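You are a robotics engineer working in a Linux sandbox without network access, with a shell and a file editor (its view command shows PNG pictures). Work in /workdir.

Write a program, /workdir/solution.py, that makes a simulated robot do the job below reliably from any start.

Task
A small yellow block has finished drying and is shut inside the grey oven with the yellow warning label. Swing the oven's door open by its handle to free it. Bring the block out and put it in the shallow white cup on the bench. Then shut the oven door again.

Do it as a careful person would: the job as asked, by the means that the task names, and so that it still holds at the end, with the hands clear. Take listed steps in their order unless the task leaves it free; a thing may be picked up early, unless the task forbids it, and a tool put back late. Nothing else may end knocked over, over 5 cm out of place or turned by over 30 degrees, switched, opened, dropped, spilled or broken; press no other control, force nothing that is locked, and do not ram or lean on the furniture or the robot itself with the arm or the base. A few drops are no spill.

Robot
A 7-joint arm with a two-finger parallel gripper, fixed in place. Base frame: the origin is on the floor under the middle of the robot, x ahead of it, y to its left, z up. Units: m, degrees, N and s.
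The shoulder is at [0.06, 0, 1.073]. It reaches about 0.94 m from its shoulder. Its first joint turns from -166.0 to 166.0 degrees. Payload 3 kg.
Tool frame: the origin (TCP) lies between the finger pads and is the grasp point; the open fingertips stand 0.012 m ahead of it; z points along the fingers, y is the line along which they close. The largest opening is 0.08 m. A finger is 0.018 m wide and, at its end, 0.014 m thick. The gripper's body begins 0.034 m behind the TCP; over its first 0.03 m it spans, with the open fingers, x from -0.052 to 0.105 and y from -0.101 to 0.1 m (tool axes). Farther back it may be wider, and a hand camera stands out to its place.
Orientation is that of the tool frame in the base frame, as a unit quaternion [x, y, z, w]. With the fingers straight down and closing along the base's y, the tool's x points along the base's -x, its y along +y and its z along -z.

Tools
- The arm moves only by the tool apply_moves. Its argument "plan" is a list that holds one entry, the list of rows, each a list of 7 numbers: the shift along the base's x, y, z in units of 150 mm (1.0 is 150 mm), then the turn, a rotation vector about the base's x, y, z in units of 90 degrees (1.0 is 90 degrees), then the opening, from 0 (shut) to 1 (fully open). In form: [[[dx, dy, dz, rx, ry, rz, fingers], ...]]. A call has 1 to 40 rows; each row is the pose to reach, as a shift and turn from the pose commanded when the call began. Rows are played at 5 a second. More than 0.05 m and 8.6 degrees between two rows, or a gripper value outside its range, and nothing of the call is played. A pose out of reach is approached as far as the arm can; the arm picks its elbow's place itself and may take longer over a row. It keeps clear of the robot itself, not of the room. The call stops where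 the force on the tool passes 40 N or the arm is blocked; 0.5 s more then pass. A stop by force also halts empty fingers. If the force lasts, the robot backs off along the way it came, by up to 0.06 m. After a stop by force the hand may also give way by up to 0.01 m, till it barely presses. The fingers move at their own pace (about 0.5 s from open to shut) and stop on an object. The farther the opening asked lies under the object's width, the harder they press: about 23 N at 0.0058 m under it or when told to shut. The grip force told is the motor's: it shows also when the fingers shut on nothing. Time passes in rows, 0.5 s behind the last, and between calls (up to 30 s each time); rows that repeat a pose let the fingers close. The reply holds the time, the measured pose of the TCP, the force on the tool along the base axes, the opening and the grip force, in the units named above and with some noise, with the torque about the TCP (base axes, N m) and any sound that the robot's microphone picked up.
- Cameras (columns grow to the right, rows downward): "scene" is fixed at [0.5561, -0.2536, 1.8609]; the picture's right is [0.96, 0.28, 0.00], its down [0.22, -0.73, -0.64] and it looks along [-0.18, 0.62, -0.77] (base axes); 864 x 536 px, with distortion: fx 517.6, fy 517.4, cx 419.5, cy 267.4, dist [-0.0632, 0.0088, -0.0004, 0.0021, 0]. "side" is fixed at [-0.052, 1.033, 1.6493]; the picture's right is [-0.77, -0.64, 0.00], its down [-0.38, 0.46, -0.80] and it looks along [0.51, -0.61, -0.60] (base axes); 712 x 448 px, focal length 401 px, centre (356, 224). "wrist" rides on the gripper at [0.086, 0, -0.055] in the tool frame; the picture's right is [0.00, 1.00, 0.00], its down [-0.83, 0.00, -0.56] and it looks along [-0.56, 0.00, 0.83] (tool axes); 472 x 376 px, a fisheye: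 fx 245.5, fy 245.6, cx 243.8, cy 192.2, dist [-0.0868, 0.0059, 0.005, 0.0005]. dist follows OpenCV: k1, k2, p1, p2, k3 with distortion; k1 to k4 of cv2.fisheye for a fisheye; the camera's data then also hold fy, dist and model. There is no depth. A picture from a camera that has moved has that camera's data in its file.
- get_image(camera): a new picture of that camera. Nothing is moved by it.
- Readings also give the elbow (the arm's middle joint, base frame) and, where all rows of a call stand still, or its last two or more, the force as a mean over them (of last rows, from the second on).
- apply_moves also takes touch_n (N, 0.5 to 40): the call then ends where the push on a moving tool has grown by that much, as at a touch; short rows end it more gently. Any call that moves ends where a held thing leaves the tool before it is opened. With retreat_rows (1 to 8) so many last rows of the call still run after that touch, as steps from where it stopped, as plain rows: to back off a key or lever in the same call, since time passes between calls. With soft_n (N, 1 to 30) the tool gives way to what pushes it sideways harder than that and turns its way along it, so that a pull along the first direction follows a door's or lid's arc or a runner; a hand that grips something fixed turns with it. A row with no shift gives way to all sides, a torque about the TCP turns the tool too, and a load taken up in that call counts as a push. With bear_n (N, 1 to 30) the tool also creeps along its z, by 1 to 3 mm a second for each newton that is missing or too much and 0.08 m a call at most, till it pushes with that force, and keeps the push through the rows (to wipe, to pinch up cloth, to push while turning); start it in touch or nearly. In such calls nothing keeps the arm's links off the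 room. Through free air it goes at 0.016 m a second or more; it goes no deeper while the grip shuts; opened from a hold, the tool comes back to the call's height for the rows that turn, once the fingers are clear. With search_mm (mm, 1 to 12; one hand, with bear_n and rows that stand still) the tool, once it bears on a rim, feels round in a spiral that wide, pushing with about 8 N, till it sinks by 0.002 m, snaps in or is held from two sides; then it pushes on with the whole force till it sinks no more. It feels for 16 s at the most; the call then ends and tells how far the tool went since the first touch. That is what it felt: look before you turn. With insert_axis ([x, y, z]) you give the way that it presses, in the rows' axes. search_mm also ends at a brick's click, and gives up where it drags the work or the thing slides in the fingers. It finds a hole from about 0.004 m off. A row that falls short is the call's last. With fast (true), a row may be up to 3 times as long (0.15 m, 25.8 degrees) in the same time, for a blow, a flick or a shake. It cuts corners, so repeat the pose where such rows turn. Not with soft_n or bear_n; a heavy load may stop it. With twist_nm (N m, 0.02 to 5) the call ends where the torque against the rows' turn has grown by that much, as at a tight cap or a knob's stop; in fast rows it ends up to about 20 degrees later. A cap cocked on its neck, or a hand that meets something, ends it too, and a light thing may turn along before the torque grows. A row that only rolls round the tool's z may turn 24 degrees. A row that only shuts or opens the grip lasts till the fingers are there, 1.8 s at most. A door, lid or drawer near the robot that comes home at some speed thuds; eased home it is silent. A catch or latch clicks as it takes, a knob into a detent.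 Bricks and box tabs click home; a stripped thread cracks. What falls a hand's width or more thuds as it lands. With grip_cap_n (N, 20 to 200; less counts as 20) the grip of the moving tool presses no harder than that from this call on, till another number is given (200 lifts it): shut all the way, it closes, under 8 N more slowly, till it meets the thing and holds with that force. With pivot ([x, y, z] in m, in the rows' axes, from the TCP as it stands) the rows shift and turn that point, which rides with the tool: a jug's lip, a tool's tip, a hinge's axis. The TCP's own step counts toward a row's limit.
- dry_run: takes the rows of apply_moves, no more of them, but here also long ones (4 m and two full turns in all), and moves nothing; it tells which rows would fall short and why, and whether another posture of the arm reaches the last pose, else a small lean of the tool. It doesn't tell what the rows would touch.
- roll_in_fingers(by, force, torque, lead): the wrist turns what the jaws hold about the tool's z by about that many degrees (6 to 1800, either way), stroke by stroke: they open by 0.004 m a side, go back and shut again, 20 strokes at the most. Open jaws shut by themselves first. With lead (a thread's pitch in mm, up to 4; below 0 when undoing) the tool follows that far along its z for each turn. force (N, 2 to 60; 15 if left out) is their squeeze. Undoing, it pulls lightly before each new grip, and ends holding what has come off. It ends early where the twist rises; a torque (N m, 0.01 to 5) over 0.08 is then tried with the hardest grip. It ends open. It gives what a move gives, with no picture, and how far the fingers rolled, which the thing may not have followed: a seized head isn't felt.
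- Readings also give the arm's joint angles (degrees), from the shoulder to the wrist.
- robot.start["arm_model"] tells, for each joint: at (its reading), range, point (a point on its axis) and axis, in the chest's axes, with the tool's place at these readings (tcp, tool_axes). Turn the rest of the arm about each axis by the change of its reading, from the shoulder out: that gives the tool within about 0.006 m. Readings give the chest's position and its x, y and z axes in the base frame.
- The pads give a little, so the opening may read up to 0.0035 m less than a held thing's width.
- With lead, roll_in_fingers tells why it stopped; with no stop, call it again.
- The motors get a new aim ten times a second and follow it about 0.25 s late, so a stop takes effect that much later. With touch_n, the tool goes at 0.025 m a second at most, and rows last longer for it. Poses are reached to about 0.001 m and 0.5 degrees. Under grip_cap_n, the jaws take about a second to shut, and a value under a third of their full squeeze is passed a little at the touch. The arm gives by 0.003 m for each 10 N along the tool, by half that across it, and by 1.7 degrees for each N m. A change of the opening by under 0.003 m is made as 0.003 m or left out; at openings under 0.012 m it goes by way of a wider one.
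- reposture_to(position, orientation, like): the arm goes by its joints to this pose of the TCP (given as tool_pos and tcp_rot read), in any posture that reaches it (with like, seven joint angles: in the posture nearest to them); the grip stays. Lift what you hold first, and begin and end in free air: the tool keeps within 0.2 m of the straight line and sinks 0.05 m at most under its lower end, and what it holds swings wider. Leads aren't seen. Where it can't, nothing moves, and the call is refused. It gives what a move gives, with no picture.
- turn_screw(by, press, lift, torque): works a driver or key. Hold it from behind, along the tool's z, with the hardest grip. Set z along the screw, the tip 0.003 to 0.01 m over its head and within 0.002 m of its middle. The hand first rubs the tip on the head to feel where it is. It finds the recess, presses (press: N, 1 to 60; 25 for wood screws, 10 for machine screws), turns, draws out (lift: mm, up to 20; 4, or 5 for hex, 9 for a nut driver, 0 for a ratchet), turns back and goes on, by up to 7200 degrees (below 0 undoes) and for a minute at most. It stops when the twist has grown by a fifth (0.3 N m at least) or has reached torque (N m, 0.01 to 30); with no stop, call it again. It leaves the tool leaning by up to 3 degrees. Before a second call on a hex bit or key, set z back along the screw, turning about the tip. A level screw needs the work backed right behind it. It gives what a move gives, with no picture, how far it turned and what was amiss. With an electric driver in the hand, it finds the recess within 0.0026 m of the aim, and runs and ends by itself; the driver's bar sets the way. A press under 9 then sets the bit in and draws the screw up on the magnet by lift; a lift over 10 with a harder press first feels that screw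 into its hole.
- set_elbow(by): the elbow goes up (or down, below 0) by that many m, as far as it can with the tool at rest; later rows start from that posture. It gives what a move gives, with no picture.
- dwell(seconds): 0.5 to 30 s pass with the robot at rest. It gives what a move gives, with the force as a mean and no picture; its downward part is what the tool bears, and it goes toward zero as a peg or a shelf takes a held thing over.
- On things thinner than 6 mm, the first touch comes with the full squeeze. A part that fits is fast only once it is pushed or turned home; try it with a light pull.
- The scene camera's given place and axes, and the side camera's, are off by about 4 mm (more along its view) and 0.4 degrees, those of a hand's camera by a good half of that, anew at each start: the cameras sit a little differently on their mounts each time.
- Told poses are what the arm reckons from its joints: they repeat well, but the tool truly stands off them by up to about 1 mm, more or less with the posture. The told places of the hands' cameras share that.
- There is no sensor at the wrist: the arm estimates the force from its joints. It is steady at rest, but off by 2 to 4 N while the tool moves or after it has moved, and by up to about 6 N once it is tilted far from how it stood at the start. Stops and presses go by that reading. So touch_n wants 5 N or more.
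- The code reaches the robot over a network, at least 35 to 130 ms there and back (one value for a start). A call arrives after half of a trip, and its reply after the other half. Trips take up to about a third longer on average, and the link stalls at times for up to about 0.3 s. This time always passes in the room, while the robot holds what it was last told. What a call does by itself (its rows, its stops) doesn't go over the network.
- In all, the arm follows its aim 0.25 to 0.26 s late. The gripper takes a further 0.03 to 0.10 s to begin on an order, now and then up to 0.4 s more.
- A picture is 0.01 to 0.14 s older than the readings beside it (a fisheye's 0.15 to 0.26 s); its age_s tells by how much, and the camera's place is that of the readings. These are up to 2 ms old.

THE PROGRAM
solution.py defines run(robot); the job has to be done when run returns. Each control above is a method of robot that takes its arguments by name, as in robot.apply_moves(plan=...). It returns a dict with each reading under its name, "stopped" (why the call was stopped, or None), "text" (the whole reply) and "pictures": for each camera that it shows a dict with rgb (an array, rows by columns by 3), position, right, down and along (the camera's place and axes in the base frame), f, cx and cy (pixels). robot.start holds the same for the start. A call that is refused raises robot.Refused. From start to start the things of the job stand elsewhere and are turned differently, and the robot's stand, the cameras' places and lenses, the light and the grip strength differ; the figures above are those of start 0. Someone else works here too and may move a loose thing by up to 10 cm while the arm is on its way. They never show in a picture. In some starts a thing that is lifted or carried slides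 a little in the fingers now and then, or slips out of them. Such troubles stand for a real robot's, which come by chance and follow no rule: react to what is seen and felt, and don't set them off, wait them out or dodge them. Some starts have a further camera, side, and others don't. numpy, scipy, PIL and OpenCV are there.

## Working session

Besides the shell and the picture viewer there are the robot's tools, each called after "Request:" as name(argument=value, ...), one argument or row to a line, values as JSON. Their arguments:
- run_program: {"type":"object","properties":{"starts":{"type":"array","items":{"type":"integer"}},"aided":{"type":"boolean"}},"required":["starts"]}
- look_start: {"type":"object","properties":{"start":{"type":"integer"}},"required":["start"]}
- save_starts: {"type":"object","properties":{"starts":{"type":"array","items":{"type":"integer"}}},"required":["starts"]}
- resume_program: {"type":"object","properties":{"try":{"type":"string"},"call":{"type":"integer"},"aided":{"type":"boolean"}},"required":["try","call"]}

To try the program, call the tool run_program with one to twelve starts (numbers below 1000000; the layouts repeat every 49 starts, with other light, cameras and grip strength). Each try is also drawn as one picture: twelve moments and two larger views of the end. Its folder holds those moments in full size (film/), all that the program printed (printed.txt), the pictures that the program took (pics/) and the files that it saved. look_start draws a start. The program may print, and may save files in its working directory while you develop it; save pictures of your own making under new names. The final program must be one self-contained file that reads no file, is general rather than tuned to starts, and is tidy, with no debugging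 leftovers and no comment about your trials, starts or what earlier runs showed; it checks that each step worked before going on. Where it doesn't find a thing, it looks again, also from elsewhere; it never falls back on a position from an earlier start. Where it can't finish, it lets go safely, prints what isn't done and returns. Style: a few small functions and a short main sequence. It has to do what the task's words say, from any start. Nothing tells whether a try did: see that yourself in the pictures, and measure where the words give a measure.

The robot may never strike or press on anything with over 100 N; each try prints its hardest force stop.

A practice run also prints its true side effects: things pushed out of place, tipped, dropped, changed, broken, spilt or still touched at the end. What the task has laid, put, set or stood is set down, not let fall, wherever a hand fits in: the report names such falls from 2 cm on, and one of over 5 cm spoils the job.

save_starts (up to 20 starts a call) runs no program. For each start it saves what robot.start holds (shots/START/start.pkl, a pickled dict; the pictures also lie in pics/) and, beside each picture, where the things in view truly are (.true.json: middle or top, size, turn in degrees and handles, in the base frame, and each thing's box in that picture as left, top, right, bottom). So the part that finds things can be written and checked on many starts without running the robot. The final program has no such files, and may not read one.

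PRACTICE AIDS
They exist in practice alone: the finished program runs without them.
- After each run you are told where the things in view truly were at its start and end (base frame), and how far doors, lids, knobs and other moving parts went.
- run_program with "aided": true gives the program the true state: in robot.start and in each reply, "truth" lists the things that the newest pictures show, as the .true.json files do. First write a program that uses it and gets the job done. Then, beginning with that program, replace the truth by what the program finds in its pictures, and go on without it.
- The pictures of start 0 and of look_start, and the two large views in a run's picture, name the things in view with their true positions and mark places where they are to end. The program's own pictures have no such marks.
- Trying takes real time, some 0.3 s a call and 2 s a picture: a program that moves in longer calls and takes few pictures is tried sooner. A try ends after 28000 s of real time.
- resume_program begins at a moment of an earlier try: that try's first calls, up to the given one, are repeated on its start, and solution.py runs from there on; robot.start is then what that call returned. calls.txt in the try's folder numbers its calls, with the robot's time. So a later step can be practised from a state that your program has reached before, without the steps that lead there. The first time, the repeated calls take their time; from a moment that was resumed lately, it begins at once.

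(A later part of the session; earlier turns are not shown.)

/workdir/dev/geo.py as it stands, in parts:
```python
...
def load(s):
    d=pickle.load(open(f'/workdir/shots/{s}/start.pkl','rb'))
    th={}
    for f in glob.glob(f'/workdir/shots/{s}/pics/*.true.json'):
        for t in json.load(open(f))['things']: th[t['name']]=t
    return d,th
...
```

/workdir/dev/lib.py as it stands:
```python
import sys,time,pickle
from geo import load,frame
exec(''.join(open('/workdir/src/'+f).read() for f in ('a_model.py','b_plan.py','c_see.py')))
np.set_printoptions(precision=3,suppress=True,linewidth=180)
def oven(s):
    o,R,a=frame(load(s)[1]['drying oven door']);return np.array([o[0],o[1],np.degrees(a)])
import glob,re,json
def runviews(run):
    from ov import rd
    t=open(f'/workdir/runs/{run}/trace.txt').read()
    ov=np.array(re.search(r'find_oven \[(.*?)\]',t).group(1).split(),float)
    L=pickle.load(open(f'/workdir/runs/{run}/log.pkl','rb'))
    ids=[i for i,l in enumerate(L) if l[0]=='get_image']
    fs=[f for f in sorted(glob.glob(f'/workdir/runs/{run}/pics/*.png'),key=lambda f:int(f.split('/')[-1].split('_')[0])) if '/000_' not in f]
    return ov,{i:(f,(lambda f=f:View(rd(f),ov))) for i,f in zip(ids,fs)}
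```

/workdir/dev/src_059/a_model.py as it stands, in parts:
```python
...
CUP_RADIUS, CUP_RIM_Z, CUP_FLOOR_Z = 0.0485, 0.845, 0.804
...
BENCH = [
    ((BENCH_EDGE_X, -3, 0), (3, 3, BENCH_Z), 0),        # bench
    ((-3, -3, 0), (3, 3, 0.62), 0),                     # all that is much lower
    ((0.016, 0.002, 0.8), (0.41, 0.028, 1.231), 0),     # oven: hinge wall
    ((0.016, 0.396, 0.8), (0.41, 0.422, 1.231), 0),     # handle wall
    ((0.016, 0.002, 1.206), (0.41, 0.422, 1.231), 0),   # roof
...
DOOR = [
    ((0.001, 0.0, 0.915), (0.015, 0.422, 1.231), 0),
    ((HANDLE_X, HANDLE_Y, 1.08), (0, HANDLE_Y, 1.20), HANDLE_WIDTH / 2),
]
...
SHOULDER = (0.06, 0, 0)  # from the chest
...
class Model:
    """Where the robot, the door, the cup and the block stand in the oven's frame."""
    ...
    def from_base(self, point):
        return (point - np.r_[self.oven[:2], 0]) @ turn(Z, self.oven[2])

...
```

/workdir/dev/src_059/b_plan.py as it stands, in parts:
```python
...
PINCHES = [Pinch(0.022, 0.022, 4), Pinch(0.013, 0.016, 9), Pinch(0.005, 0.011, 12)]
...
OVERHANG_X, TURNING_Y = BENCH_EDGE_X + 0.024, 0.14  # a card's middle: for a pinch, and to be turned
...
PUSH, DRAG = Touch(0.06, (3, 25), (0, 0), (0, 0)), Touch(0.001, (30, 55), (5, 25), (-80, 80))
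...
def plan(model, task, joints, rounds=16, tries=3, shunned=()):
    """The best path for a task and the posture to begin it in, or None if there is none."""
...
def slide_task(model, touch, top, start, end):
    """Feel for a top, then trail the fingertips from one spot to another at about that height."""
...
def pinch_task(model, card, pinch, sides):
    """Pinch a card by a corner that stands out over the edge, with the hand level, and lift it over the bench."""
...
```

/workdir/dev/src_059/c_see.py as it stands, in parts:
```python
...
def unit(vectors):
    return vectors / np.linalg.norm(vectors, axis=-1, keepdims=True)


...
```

Request:
resume_program(
  try="060_start403",
  call=73,
)

```text
start 403: the program ran to its end; ended at 173 s after 3 calls; force stops 0; side effects: sample was pushed out of place; sample is still touched; picture: runs/061_start403/film.png
truly, at the start (base frame, m): drying oven door middle [0.869, 0.202, 1.073], turned to 0.0 degrees (shut 0.0, open 110.0); glue cup top [0.74, 0.425, 0.804], turned -79.0 degrees
truly, at the end (base frame, m): drying oven door middle [0.655, -0.059, 1.073], turned to 104.9 degrees (shut 0.0, open 110.0); glue block middle [1.007, 0.351, 1.032], turned 91.0 degrees; glue cup top [0.74, 0.425, 0.804], turned -79.0 degrees; board sample middle [0.704, -0.332, 0.931], turned -92.0 degrees; pressure gauge needle middle [0.826, -0.315, 0.875], turned to -0.0 degrees (shut 0.0, open 270.0); pump button middle [0.844, -0.43, 0.895], slid to -0.0 (shut 0.0, open 0.003); board sample middle [0.688, -0.53, 0.802], turned -90.0 degrees; gauge zero button middle [0.844, -0.49, 0.895], slid to -0.0 (shut 0.0, open 0.003); board strength tester power switch middle [0.842, -0.555, 0.894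], turned to -12.0 degrees (shut -12.0, open 12.0); board sample middle [0.688, -0.13, 0.802], turned -90.0 degrees; sample clamp ring middle [0.988, -0.43, 1.042], slid to 0.0 (shut 0.0, open 0.042)
truly, parts that move: drying oven door turns from 0 (shut) to 110 (open) degrees: 0 at the start, 0 to 104.9 on the way, 104.9 at the end; drying oven power switch turns from -12 (shut) to 12 (open) degrees: -12 at the start, -12 to -12 on the way, -12 at the end; sample balance side door slides from 0 (shut) to 108 (open) mm: 0 at the start, 0 to 0 on the way, 0 at the end; sample balance tare button slides from 0 (shut) to 2 (open) mm: -0 at the start, -0 to -0 on the way, -0 at the end; pump button slides from 0 (shut) to 3 (open) mm: -0 at the start, -0 to -0 on the way, -0 at the end; small made-up carton left flap turns from 0 (shut) to 150 (open) degrees: 100 at the start, 100 to 100 on the way, 100 at the end; sample clamp lever turns from 0 (shut) to 80 (open) degrees: 0 at the start, 0 to 0 on the way, 0 at the end; sample clamp ring slides from 0 (shut) to 42 (open) mm: 0 at the start, 0 to 0 on the way, 0 at the end
{'time': 172.6, 'tool_pos': [0.6606, -0.3746, 0.9315], 'tcp_rot': [0.504, 0.495, 0.495, 0.506], 'gripper_width': 0.0036, 'stopped': None, 'joint angles': [-93.3, 58.5, 61.2, 109.0, 116.9, 34.0, -91.0], 'ft_force': [0.2, 1.1, 4.4]}
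```

Request:
resume_program(
  try="060_start403",
  call=77,
)

```text
start 403: the program ran to its end; ended at 184 s after 3 calls; force stops 0; side effects: sample was pushed out of place; sample is still touched; picture: runs/062_start403/film.png
truly, at the start (base frame, m): drying oven door middle [0.869, 0.202, 1.073], turned to 0.0 degrees (shut 0.0, open 110.0); glue cup top [0.74, 0.425, 0.804], turned -79.0 degrees
truly, at the end (base frame, m): drying oven door middle [0.655, -0.059, 1.073], turned to 104.9 degrees (shut 0.0, open 110.0); glue block middle [1.007, 0.351, 1.032], turned 91.0 degrees; glue cup top [0.74, 0.425, 0.804], turned -79.0 degrees; board sample middle [0.704, -0.331, 0.931], turned -91.0 degrees; pressure gauge needle middle [0.826, -0.315, 0.875], turned to -0.0 degrees (shut 0.0, open 270.0); pump button middle [0.844, -0.43, 0.895], slid to -0.0 (shut 0.0, open 0.003); board sample middle [0.688, -0.53, 0.802], turned -90.0 degrees; gauge zero button middle [0.844, -0.49, 0.895], slid to -0.0 (shut 0.0, open 0.003); board strength tester power switch middle [0.842, -0.555, 0.894], turned to -12.0 degrees (shut -12.0, open 12.0); board sample middle [0.688, -0.13, 0.802], turned -90.0 degrees; sample clamp ring middle [0.988, -0.43, 1.042], slid to 0.0 (shut 0.0, open 0.042)
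truly, parts that move: drying oven door turns from 0 (shut) to 110 (open) degrees: 0 at the start, 0 to 104.9 on the way, 104.9 at the end; pressure gauge needle turns from 0 (shut) to 270 (open) degrees: -0 at the start, -0 to -0 on the way, -0 at the end; pump button slides from 0 (shut) to 3 (open) mm: -0 at the start, -0 to -0 on the way, -0 at the end; gauge zero button slides from 0 (shut) to 3 (open) mm: -0 at the start, -0 to -0 on the way, -0 at the end; board strength tester power switch turns from -12 (shut) to 12 (open) degrees: -12 at the start, -12 to -12 on the way, -12 at the end; sample clamp ring slides from 0 (shut) to 42 (open) mm: 0 at the start, 0 to 0 on the way, 0 at the end; sample clamp lever turns from 0 (shut) to 80 (open) degrees: 0 at the start, 0 to 0 on the way, 0 at the end
{'time': 183.4, 'tool_pos': [0.6608, -0.3737, 0.9308], 'tcp_rot': [0.505, 0.496, 0.494, 0.505], 'gripper_width': 0.0036, 'stopped': None, 'joint angles': [-92.0, 56.6, 59.3, 109.3, 117.7, 35.7, -89.9], 'ft_force': [0.7, 0.7, 2.0]}
```

Request:
resume_program(
  try="060_start404",
  call=81,
)

```text
start 404: the program ran to its end; ended at 189 s after 3 calls; force stops 0; side effects: sample tipped; sample on the floor; sample was pushed out of place; picture: runs/063_start404/film.png
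truly, at the start (base frame, m): drying oven door middle [0.819, 0.152, 1.073], turned to 0.0 degrees (shut 0.0, open 110.0); glue cup top [0.63, 0.514, 0.804], turned -11.0 degrees
truly, at the end (base frame, m): drying oven door middle [0.605, -0.107, 1.073], turned to 104.5 degrees (shut 0.0, open 110.0); glue block middle [1.067, 0.214, 1.032], turned 172.0 degrees; glue cup top [0.63, 0.514, 0.804], turned -11.0 degrees; pressure gauge needle middle [0.776, -0.365, 0.875], turned to -0.0 degrees (shut 0.0, open 270.0); pump button middle [0.794, -0.48, 0.895], slid to -0.0 (shut 0.0, open 0.003); board sample middle [0.638, -0.58, 0.802], turned -90.0 degrees; gauge zero button middle [0.794, -0.54, 0.895], slid to -0.0 (shut 0.0, open 0.003); board strength tester power switch middle [0.793, -0.605, 0.894], turned to -12.0 degrees (shut -12.0, open 12.0); board sample middle [0.638, -0.18, 0.802], turned -90.0 degrees; sample clamp ring middle [0.938, -0.48, 1.042], slid to 0.0 (shut 0.0, open 0.042)
truly, parts that move: drying oven door turns from 0 (shut) to 110 (open) degrees: 0 at the start, 0 to 104.5 on the way, 104.5 at the end; small made-up carton front flap turns from 0 (shut) to 150 (open) degrees: 100 at the start, 100 to 100 on the way, 100 at the end; drying oven power switch turns from -12 (shut) to 12 (open) degrees: -12 at the start, -12 to -12 on the way, -12 at the end; sample balance side door slides from 0 (shut) to 108 (open) mm: 0 at the start, 0 to 0 on the way, 0 at the end; sample balance tare button slides from 0 (shut) to 2 (open) mm: -0 at the start, -0 to -0 on the way, -0 at the end; sample clamp lever turns from 0 (shut) to 80 (open) degrees: 0 at the start, 0 to 0 on the way, 0 at the end; sample clamp ring slides from 0 (shut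) to 42 (open) mm: 0 at the start, 0 to 0 on the way, 0 at the end; pump button slides from 0 (shut) to 3 (open) mm: -0 at the start, -0 to -0 on the way, -0 at the end
{'time': 188.7, 'tool_pos': [0.6121, -0.4233, 0.9315], 'tcp_rot': [0.499, 0.502, 0.499, 0.5], 'gripper_width': 0.0, 'stopped': None, 'joint angles': [-95.2, 51.2, 54.0, 110.9, 108.1, 41.6, -78.5], 'ft_force': [-6.1, 5.8, -0.5]}
```

Request:
resume_program(
  try="060_start403",
  call=74,
)

```text
start 403: the program ran to its end; ended at 178 s after 3 calls; force stops 0; side effects: sample tipped; sample was pushed out of place; sample is still touched; picture: runs/064_start403/film.png
truly, at the start (base frame, m): drying oven door middle [0.869, 0.202, 1.073], turned to 0.0 degrees (shut 0.0, open 110.0); glue cup top [0.74, 0.425, 0.804], turned -79.0 degrees
truly, at the end (base frame, m): drying oven door middle [0.655, -0.059, 1.073], turned to 104.9 degrees (shut 0.0, open 110.0); glue block middle [1.007, 0.351, 1.032], turned 91.0 degrees; glue cup top [0.74, 0.425, 0.804], turned -79.0 degrees; board sample middle [0.73, -0.37, 1.112], turned -88.0 degrees; sample clamp ring middle [0.988, -0.43, 1.042], slid to 0.0 (shut 0.0, open 0.042); sample clamp lever middle [1.025, -0.43, 1.232], turned to 0.0 degrees (shut 0.0, open 80.0); board sample middle [0.688, -0.13, 0.802], turned -90.0 degrees
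truly, parts that move: drying oven door turns from 0 (shut) to 110 (open) degrees: 0 at the start, 0 to 104.9 on the way, 104.9 at the end; pressure gauge needle turns from 0 (shut) to 270 (open) degrees: -0 at the start, -0 to -0 on the way, -0 at the end; pump button slides from 0 (shut) to 3 (open) mm: -0 at the start, -0 to -0 on the way, -0 at the end; gauge zero button slides from 0 (shut) to 3 (open) mm: -0 at the start, -0 to -0 on the way, -0 at the end; board strength tester power switch turns from -12 (shut) to 12 (open) degrees: -12 at the start, -12 to -12 on the way, -12 at the end; sample clamp ring slides from 0 (shut) to 42 (open) mm: 0 at the start, 0 to 0 on the way, 0 at the end; sample clamp lever turns from 0 (shut) to 80 (open) degrees: 0 at the start, 0 to 0 on the way, 0 at the end
{'time': 177.2, 'tool_pos': [0.6911, -0.4092, 1.1382], 'tcp_rot': [0.123, 0.625, 0.353, 0.685], 'gripper_width': 0.0036, 'stopped': None, 'joint angles': [-93.1, 46.7, 64.8, 97.6, 88.9, 46.0, -100.1], 'ft_force': [-0.7, 1.0, 2.6]}
```

Request:
resume_program(
  try="060_start403",
  call=79,
)

```text
start 403: the program ran to its end; ended at 189 s after 3 calls; force stops 0; side effects: sample was pushed out of place; sample is still touched; picture: runs/065_start403/film.png
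truly, at the start (base frame, m): drying oven door middle [0.869, 0.202, 1.073], turned to 0.0 degrees (shut 0.0, open 110.0); glue cup top [0.74, 0.425, 0.804], turned -79.0 degrees
truly, at the end (base frame, m): drying oven door middle [0.655, -0.059, 1.073], turned to 104.9 degrees (shut 0.0, open 110.0); glue block middle [1.007, 0.351, 1.032], turned 91.0 degrees; glue cup top [0.74, 0.425, 0.804], turned -79.0 degrees; board sample middle [0.608, -0.335, 0.802], turned -97.0 degrees; board sample middle [0.688, -0.13, 0.802], turned -90.0 degrees; pressure gauge needle middle [0.826, -0.315, 0.875], turned to -0.0 degrees (shut 0.0, open 270.0); pump button middle [0.844, -0.43, 0.895], slid to -0.0 (shut 0.0, open 0.003); gauge zero button middle [0.844, -0.49, 0.895], slid to -0.0 (shut 0.0, open 0.003); board strength tester power switch middle [0.842, -0.555, 0.894], turned to -12.0 degrees (shut -12.0, open 12.0)
truly, parts that move: drying oven door turns from 0 (shut) to 110 (open) degrees: 0 at the start, 0 to 104.9 on the way, 104.9 at the end; pressure gauge needle turns from 0 (shut) to 270 (open) degrees: -0 at the start, -0 to -0 on the way, -0 at the end; pump button slides from 0 (shut) to 3 (open) mm: -0 at the start, -0 to -0 on the way, -0 at the end; gauge zero button slides from 0 (shut) to 3 (open) mm: -0 at the start, -0 to -0 on the way, -0 at the end; board strength tester power switch turns from -12 (shut) to 12 (open) degrees: -12 at the start, -12 to -12 on the way, -12 at the end; sample clamp ring slides from 0 (shut) to 42 (open) mm: 0 at the start, 0 to 0 on the way, 0 at the end; sample clamp lever turns from 0 (shut) to 80 (open) degrees: 0 at the start, 0 to 0 on the way, 0 at the end
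{'time': 188.7, 'tool_pos': [0.5592, -0.3732, 0.8027], 'tcp_rot': [0.531, 0.47, 0.466, 0.53], 'gripper_width': 0.0036, 'stopped': None, 'joint angles': [-99.4, 64.7, 49.2, 118.5, 116.1, 47.5, -102.7], 'ft_force': [-1.1, -1.7, 2.5]}
```

Request:
resume_program(
  try="060_start403",
  call=84,
)

```text
start 403: the program ran to its end; ended at 198 s after 3 calls; force stops 0; side effects: sample was pushed out of place; picture: runs/066_start403/film.png
truly, at the start (base frame, m): drying oven door middle [0.869, 0.202, 1.073], turned to 0.0 degrees (shut 0.0, open 110.0); glue cup top [0.74, 0.425, 0.804], turned -79.0 degrees
truly, at the end (base frame, m): drying oven door middle [0.655, -0.059, 1.073], turned to 104.9 degrees (shut 0.0, open 110.0); glue block middle [1.007, 0.351, 1.032], turned 91.0 degrees; glue cup top [0.74, 0.425, 0.804], turned -79.0 degrees; board sample middle [0.622, -0.336, 0.802], turned -97.0 degrees; board sample middle [0.688, -0.53, 0.802], turned -90.0 degrees; board sample middle [0.688, -0.13, 0.802], turned -90.0 degrees; pressure gauge needle middle [0.826, -0.315, 0.875], turned to -0.0 degrees (shut 0.0, open 270.0); pump button middle [0.844, -0.43, 0.895], slid to -0.0 (shut 0.0, open 0.003); gauge zero button middle [0.844, -0.49, 0.895], slid to -0.0 (shut 0.0, open 0.003); board strength tester power switch middle [0.842, -0.555, 0.894], turned to -12.0 degrees (shut -12.0, open 12.0)
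truly, parts that move: drying oven door turns from 0 (shut) to 110 (open) degrees: 0 at the start, 0 to 104.9 on the way, 104.9 at the end; pressure gauge needle turns from 0 (shut) to 270 (open) degrees: -0 at the start, -0 to -0 on the way, -0 at the end; pump button slides from 0 (shut) to 3 (open) mm: -0 at the start, -0 to -0 on the way, -0 at the end; gauge zero button slides from 0 (shut) to 3 (open) mm: -0 at the start, -0 to -0 on the way, -0 at the end; board strength tester power switch turns from -12 (shut) to 12 (open) degrees: -12 at the start, -12 to -12 on the way, -12 at the end
{'time': 197.5, 'tool_pos': [0.5139, -0.3658, 0.8034], 'tcp_rot': [0.531, 0.47, 0.466, 0.53], 'gripper_width': 0.0799, 'stopped': None, 'joint angles': [-105.0, 61.5, 48.2, 125.3, 113.4, 50.2, -102.5], 'ft_force': [-0.3, -0.4, 1.8]}
```

Request:
resume_program(
  try="060_start404",
  call=77,
)

```text
start 404: the program ran to its end; ended at 181 s after 3 calls; force stops 0; side effects: sample tipped; sample on the floor; sample was pushed out of place; picture: runs/067_start404/film.png
truly, at the start (base frame, m): drying oven door middle [0.819, 0.152, 1.073], turned to 0.0 degrees (shut 0.0, open 110.0); glue cup top [0.63, 0.514, 0.804], turned -11.0 degrees
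truly, at the end (base frame, m): drying oven door middle [0.605, -0.107, 1.073], turned to 104.5 degrees (shut 0.0, open 110.0); glue block middle [1.067, 0.214, 1.032], turned 172.0 degrees; glue cup top [0.63, 0.514, 0.804], turned -11.0 degrees; sample clamp lever middle [0.975, -0.48, 1.232], turned to 0.0 degrees (shut 0.0, open 80.0)
truly, parts that move: drying oven door turns from 0 (shut) to 110 (open) degrees: 0 at the start, 0 to 104.5 on the way, 104.5 at the end; small made-up carton front flap turns from 0 (shut) to 150 (open) degrees: 100 at the start, 100 to 100 on the way, 100 at the end; drying oven power switch turns from -12 (shut) to 12 (open) degrees: -12 at the start, -12 to -12 on the way, -12 at the end; sample balance side door slides from 0 (shut) to 108 (open) mm: 0 at the start, 0 to 0 on the way, 0 at the end; sample balance tare button slides from 0 (shut) to 2 (open) mm: -0 at the start, -0 to -0 on the way, -0 at the end; sample clamp lever turns from 0 (shut) to 80 (open) degrees: 0 at the start, 0 to 0 on the way, 0 at the end; sample clamp ring slides from 0 (shut) to 42 (open) mm: 0 at the start, 0 to 0 on the way, 0 at the end; pump button slides from 0 (shut) to 3 (open) mm: -0 at the start, -0 to -0 on the way, -0 at the end
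{'time': 180.1, 'tool_pos': [0.6309, -0.3276, 1.44], 'tcp_rot': [-0.004, 0.838, -0.023, 0.545], 'gripper_width': 0.0, 'stopped': 'the held thing left the tool; the commanded pose is now the measured one', 'joint angles': [-91.9, -7.0, 53.1, 93.1, 58.1, 43.5, -62.8], 'ft_force': [-5.0, 9.6, 2.9]}
```

```bash
cd /workdir/dev; cat geo.py | head -30; ls ../shots | tr '\n' ' '; cat > c62.py <<'E'
from lib import *
import os
seen={}
for s in sorted(int(d) for d in os.listdir('../shots')):
    if s%49 in seen: continue
    try:
        st,tr=load(s); ov=oven(s)
    except Exception as e: continue
    m=Model(np.add(st['chest position'],SHOULDER));m.oven=ov
    c=tr.get('glue cup')
    seen[s%49]=(s,m.from_base(m.shoulder), m.from_base(np.array(c['top'])) if c else None)
for k in sorted(seen): print(k,*seen[k])
E
python c62.py
```

```text
import pickle,json,glob,numpy as np,cv2
def load(s):
    d=pickle.load(open(f'/workdir/shots/{s}/start.pkl','rb'))
    th={}
    for f in glob.glob(f'/workdir/shots/{s}/pics/*.true.json'):
        for t in json.load(open(f))['things']: th[t['name']]=t
    return d,th
def frame(D):
    """oven frame: x into the oven, y toward handle, z up; origin pivot on floor"""
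    c=np.array(D['centre']);p=np.array(D['pivot'])
    a=np.degrees(np.arctan2(*(c-p)[1::-1]))-90+2+0*D['now']
    a=np.radians(round(a/45)*45)
    R=np.array([[np.cos(a),-np.sin(a),0],[np.sin(a),np.cos(a),0],[0,0,1]])
    return np.array([p[0],p[1],0]),R,a
def project(pic,P):
    P=np.asarray(P,float)
    Rc=np.array([pic['right'],pic['down'],pic['along']])
    q=(P-pic['position'])@Rc.T
    k=pic.get('dist');
    if pic.get('model')=='fisheye':
        r=np.hypot(q[...,0],q[...,1]);t=np.arctan2(r,q[...,2]);t2=t*t
        s=t*(1+t2*(k[0]+t2*(k[1]+t2*(k[2]+t2*k[3]))))/np.maximum(r,1e-9)
        x,y=q[...,0]*s,q[...,1]*s
    else:
        x,y=q[...,0]/q[...,2],q[...,1]/q[...,2]
        if k is not None:
            r2=x*x+y*y;g=1+r2*(k[0]+r2*(k[1]+r2*k[4]))
            x,y=x*g+2*k[2]*x*y+k[3]*(r2+2*x*x),y*g+k[2]*(r2+2*y*y)+2*k[3]*x*y
    return np.stack([pic['f']*x+pic['cx'],pic.get('fy',pic['f'])*y+pic['cy']],-1)
def warp(pic,o,ex,ey,nx,ny):
0 1 10 11 12 13 14 15 16 17 18 19 2 20 21 22 23 24 25 26 27 28 29 3 30 31 32 33 34 35 36 37 38 39 4 40 41 42 43 44 45 46 47 48 49 5 50 51 52 53 54 55 56 57 58 59 6 7 8 9 0 0 [-0.769  0.218  1.073] [-0.03   0.498  0.804]
1 1 [-0.802  0.06   1.073] [-0.06   0.51   0.804]
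2 2 [-0.702  0.01   1.073] [-0.087  0.462  0.804]
3 3 [-0.702  0.06   1.073] [-0.083  0.539  0.804]
4 4 [-0.752  0.06   1.073] [-0.19   0.395  0.804]
5 5 [-0.802  0.01   1.073] [-0.214  0.506  0.804]
6 6 [-0.67  -0.083  1.073] [-0.184  0.494  0.804]
7 7 [-0.72   0.368  1.073] [-0.203  0.446  0.804]
8 8 [-0.552  0.26   1.073] [-0.052  0.491  0.804]
9 9 [-0.569  0.418  1.073] [-0.067  0.598  0.804]
10 10 [-0.602  0.31   1.073] [-0.208  0.414  0.804]
11 11 [-0.802  0.01   1.073] [-0.122  0.435  0.804]
12 12 [-0.752  0.06   1.073] [-0.182  0.574  0.804]
13 13 [-0.752  0.11   1.073] [-0.207  0.554  0.804]
14 14 [-0.569  0.418  1.073] [-0.207  0.846  0.804]
15 15 [-0.702  0.06   1.073] [-0.195  0.506  0.804]
16 16 [-0.769 -0.033  1.073] [-0.104  0.412  0.804]
17 17 [-0.702  0.11   1.073] [-0.106  0.389  0.804]
18 18 [-0.702  0.11   1.073] [-0.171  0.776  0.804]
19 19 [-0.802  0.06   1.073] [-0.128  0.468  0.804]
20 20 [-0.712  0.4    1.073] [-0.108  0.411  0.804]
21 21 [-0.569  0.418  1.073] [-0.168  0.596  0.804]
22 22 [-0.752  0.06   1.073] [-0.192  0.607  0.804]
23 23 [-0.702  0.01   1.073] [-0.229  0.673  0.804]
24 24 [-0.752  0.06   1.073] [-0.136  0.472  0.804]
25 25 [-0.802  0.11   1.073] [-0.067  0.396  0.804]
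26 26 [-0.752  0.11   1.073] [-0.181  0.792  0.804]
27 27 [-0.702  0.11   1.073] [-0.137  0.553  0.804]
28 28 [-0.819  0.018  1.073] [-0.163  0.451  0.804]
29 29 [-0.769  0.153  1.073] [-0.039  0.54   0.804]
30 30 [-0.612  0.4    1.073] None
31 31 [-0.702  0.06   1.073] [-0.094  0.336  0.804]
32 32 [-0.752  0.06   1.073] [-0.097  0.515  0.804]
33 33 [-0.702  0.06   1.073] [-0.134  0.601  0.804]
34 34 [-0.512  0.5    1.073] [0.079 0.544 0.804]
35 35 [-0.662  0.55   1.073] [-0.012  0.499  0.804]
36 36 [-0.652 -0.04   1.073] [-0.114  0.411  0.804]
37 37 [-0.802  0.11   1.073] [-0.199  0.532  0.804]
38 38 [-0.702  0.11   1.073] [-0.101  0.476  0.804]
39 39 [-0.652  0.36   1.073] [0.145 0.496 0.804]
40 40 [-0.702  0.41   1.073] [0.048 0.528 0.804]
41 41 [-0.702  0.06   1.073] [-0.233  0.395  0.804]
42 42 [-0.519  0.368  1.073] [-0.142  0.508  0.804]
43 43 [-0.702  0.06   1.073] [-0.054  0.585  0.804]
44 44 [-0.752  0.11   1.073] [-0.216  0.48   0.804]
45 45 [-0.752  0.11   1.073] [-0.134  0.469  0.804]
46 46 [-0.719  0.018  1.073] [-0.133  0.283  0.804]
47 47 [-0.752  0.11   1.073] [-0.216  0.608  0.804]
48 48 [-0.702  0.06   1.073] [-0.181  0.627  0.804]
```

```bash
cd /workdir/dev; cat > c63.py <<'E'
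import lib
from lib import *
from multiprocessing import Pool
def mk(s):
    st,tr=load(s);m=Model(np.add(st['chest position'],SHOULDER));m.oven=oven(s);m.bench_boxes,m.door_boxes=BENCH,DOOR
    m.cup=m.from_base(np.array(tr['glue cup']['top']));m.cup[Z]=CUP_RIM_Z;m.door=104.;return m
q0=np.array([0,-10,0,100,0,90,0.])
def job(a):
    s,y=a;m=mk(s)
    f=lambda t:(lambda r:'%4.1f %s'%(r.cost,r.joints.round().astype(int)) if r else '   -')(plan(m,t,q0,rounds=12,tries=1))
    out='%d y %.2f '%(s,y)
    for sd in (1,-1): out+=' | '+f(pinch_task(m,(OVERHANG_X,y,0),PINCHES[1]._replace(skew=5),(sd,sd)))
    top=np.array([-0.174,y,0.804]);way=np.array([OVERHANG_X+0.174,0,0])
    out+=' | xpush '+f(slide_task(m,PUSH,top,top+[0.08,0,0],top+way+[0.065,0,0]))[:4]
    m.door=15.
    for y0,y1 in ((-0.12,0.03),(0.03,y),(y,0.03),(0.03,-0.12)):
        top=np.array([-0.174,y0,0.804]);way=np.array([0,y1-y0,0]);u=unit(way)
        out+=' '+f(slide_task(m,PUSH,top,top-0.08*u,top+way-0.065*u))[:4]
    return out
if __name__=='__main__':
  with Pool(2) as p:
    for l in p.map(job,[(s,y) for s in (1,11,12,25,29,41,16) for y in (0.14,0.18,0.22)]): print(l)
E
time python c63.py
```

```text
1 y 0.14  |  1.4 [ 100   76  -48  151 -124   56  -40] |    - | xpush  2.1  1.3  1.2  1.4  1.3
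1 y 0.18  |  1.1 [ 103   72  -49  149 -121   54  -46] |  2.2 [  75   44  -31  150 -136   82  112] | xpush  2.1  1.3  1.3  2.1  1.3
1 y 0.22  |  0.9 [ 104   68  -50  147 -118   53  -54] |  1.5 [  76   43  -29  147 -133   80  107] | xpush  2.1  1.3  1.5    -  1.3
11 y 0.14  |  1.1 [ 103   71  -50  149 -120   54  -48] |  2.0 [  76   44  -30  149 -135   81  111] | xpush  2.1  1.4  1.2  1.4  1.3
11 y 0.18  |  0.9 [ 104   66  -50  147 -117   53  -56] |  1.3 [  77   43  -28  146 -132   79  106] | xpush  2.1  1.4  1.3  2.2  1.3
11 y 0.22  |  0.8 [  98   57  -45  145 -117   60  -66] |  1.0 [  77   42  -26  142 -129   77  102] | xpush  2.2  1.4  1.4    -  1.3
12 y 0.14  |  1.5 [ 111   77  -45  156 -116   52  -38] |    - | xpush  1.8  1.4  1.3  1.4  1.3
12 y 0.18  |  1.2 [ 115   74  -47  155 -113   49  -45] |  2.2 [  75   41  -24  156 -131   87  111] | xpush  1.8  1.4  1.4  2.2  1.3
12 y 0.22  |  1.1 [ 115   69  -49  153 -110   48  -53] |  1.4 [  76   39  -22  152 -128   85  106] | xpush  1.8  1.4  1.5    -  1.3
25 y 0.14  |  2.0 [  97   82  -47  152 -127   60  -31] |    - | xpush  2.1  1.3  1.3  1.4  1.2
25 y 0.18  |  1.5 [ 100   77  -48  151 -125   57  -38] |    - | xpush  2.1  1.3  1.3  2.1  1.2
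25 y 0.22  |  1.2 [ 102   72  -49  150 -122   55  -45] |  2.5 [  75   45  -31  151 -137   82  113] | xpush  2.1  1.3  1.5    -  1.2
29 y 0.14  |  2.1 [  51   85  -42  156 -124   64  -25] |  2.1 [-144   82   43  156  123   61   29] | xpush  1.9  1.4  1.3  1.4  1.3
29 y 0.18  |  1.8 [  56   81  -43  156 -122   59  -31] |  2.4 [-139   86   41  156  125   66   23] | xpush  1.9  1.4  1.4  2.1  1.3
29 y 0.22  |  1.4 [  60   77  -45  155 -120   56  -37] |    - | xpush  1.9  1.4  1.7    -  1.3
41 y 0.14  |    - |    - | xpush  1.7  1.6  1.3  1.4  1.3
41 y 0.18  |  3.7 [ 118   66  -42  161 -105   53  -50] |    - | xpush  1.7  1.6  1.4  2.2  1.3
41 y 0.22  |  2.2 [ 117   60  -43  159 -103   55  -58] |  1.7 [  56   36    1  158 -127   99  101] | xpush  1.6  1.6  1.6    -  1.3
16 y 0.14  |  1.3 [ 100   37  -13  155 -130   91  -77] |  1.4 [ 109   37  -14  150 -133   88  101] | xpush  2.0  1.4  1.2  1.5  1.4
16 y 0.18  |  1.0 [  94   36   -4  152 -129   93  -83] |  1.0 [ 105   37   -8  146 -131   89   95] | xpush  2.0  1.4  1.3  2.3  1.4
16 y 0.22  |  0.9 [  93   36    1  148 -126   93  -87] |  0.8 [ 102   38   -2  142 -130   89   91] | xpush  2.0  1.4  1.4    -  1.4
real	1m12.183s
user	2m3.473s
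sys	0m1.258s
```

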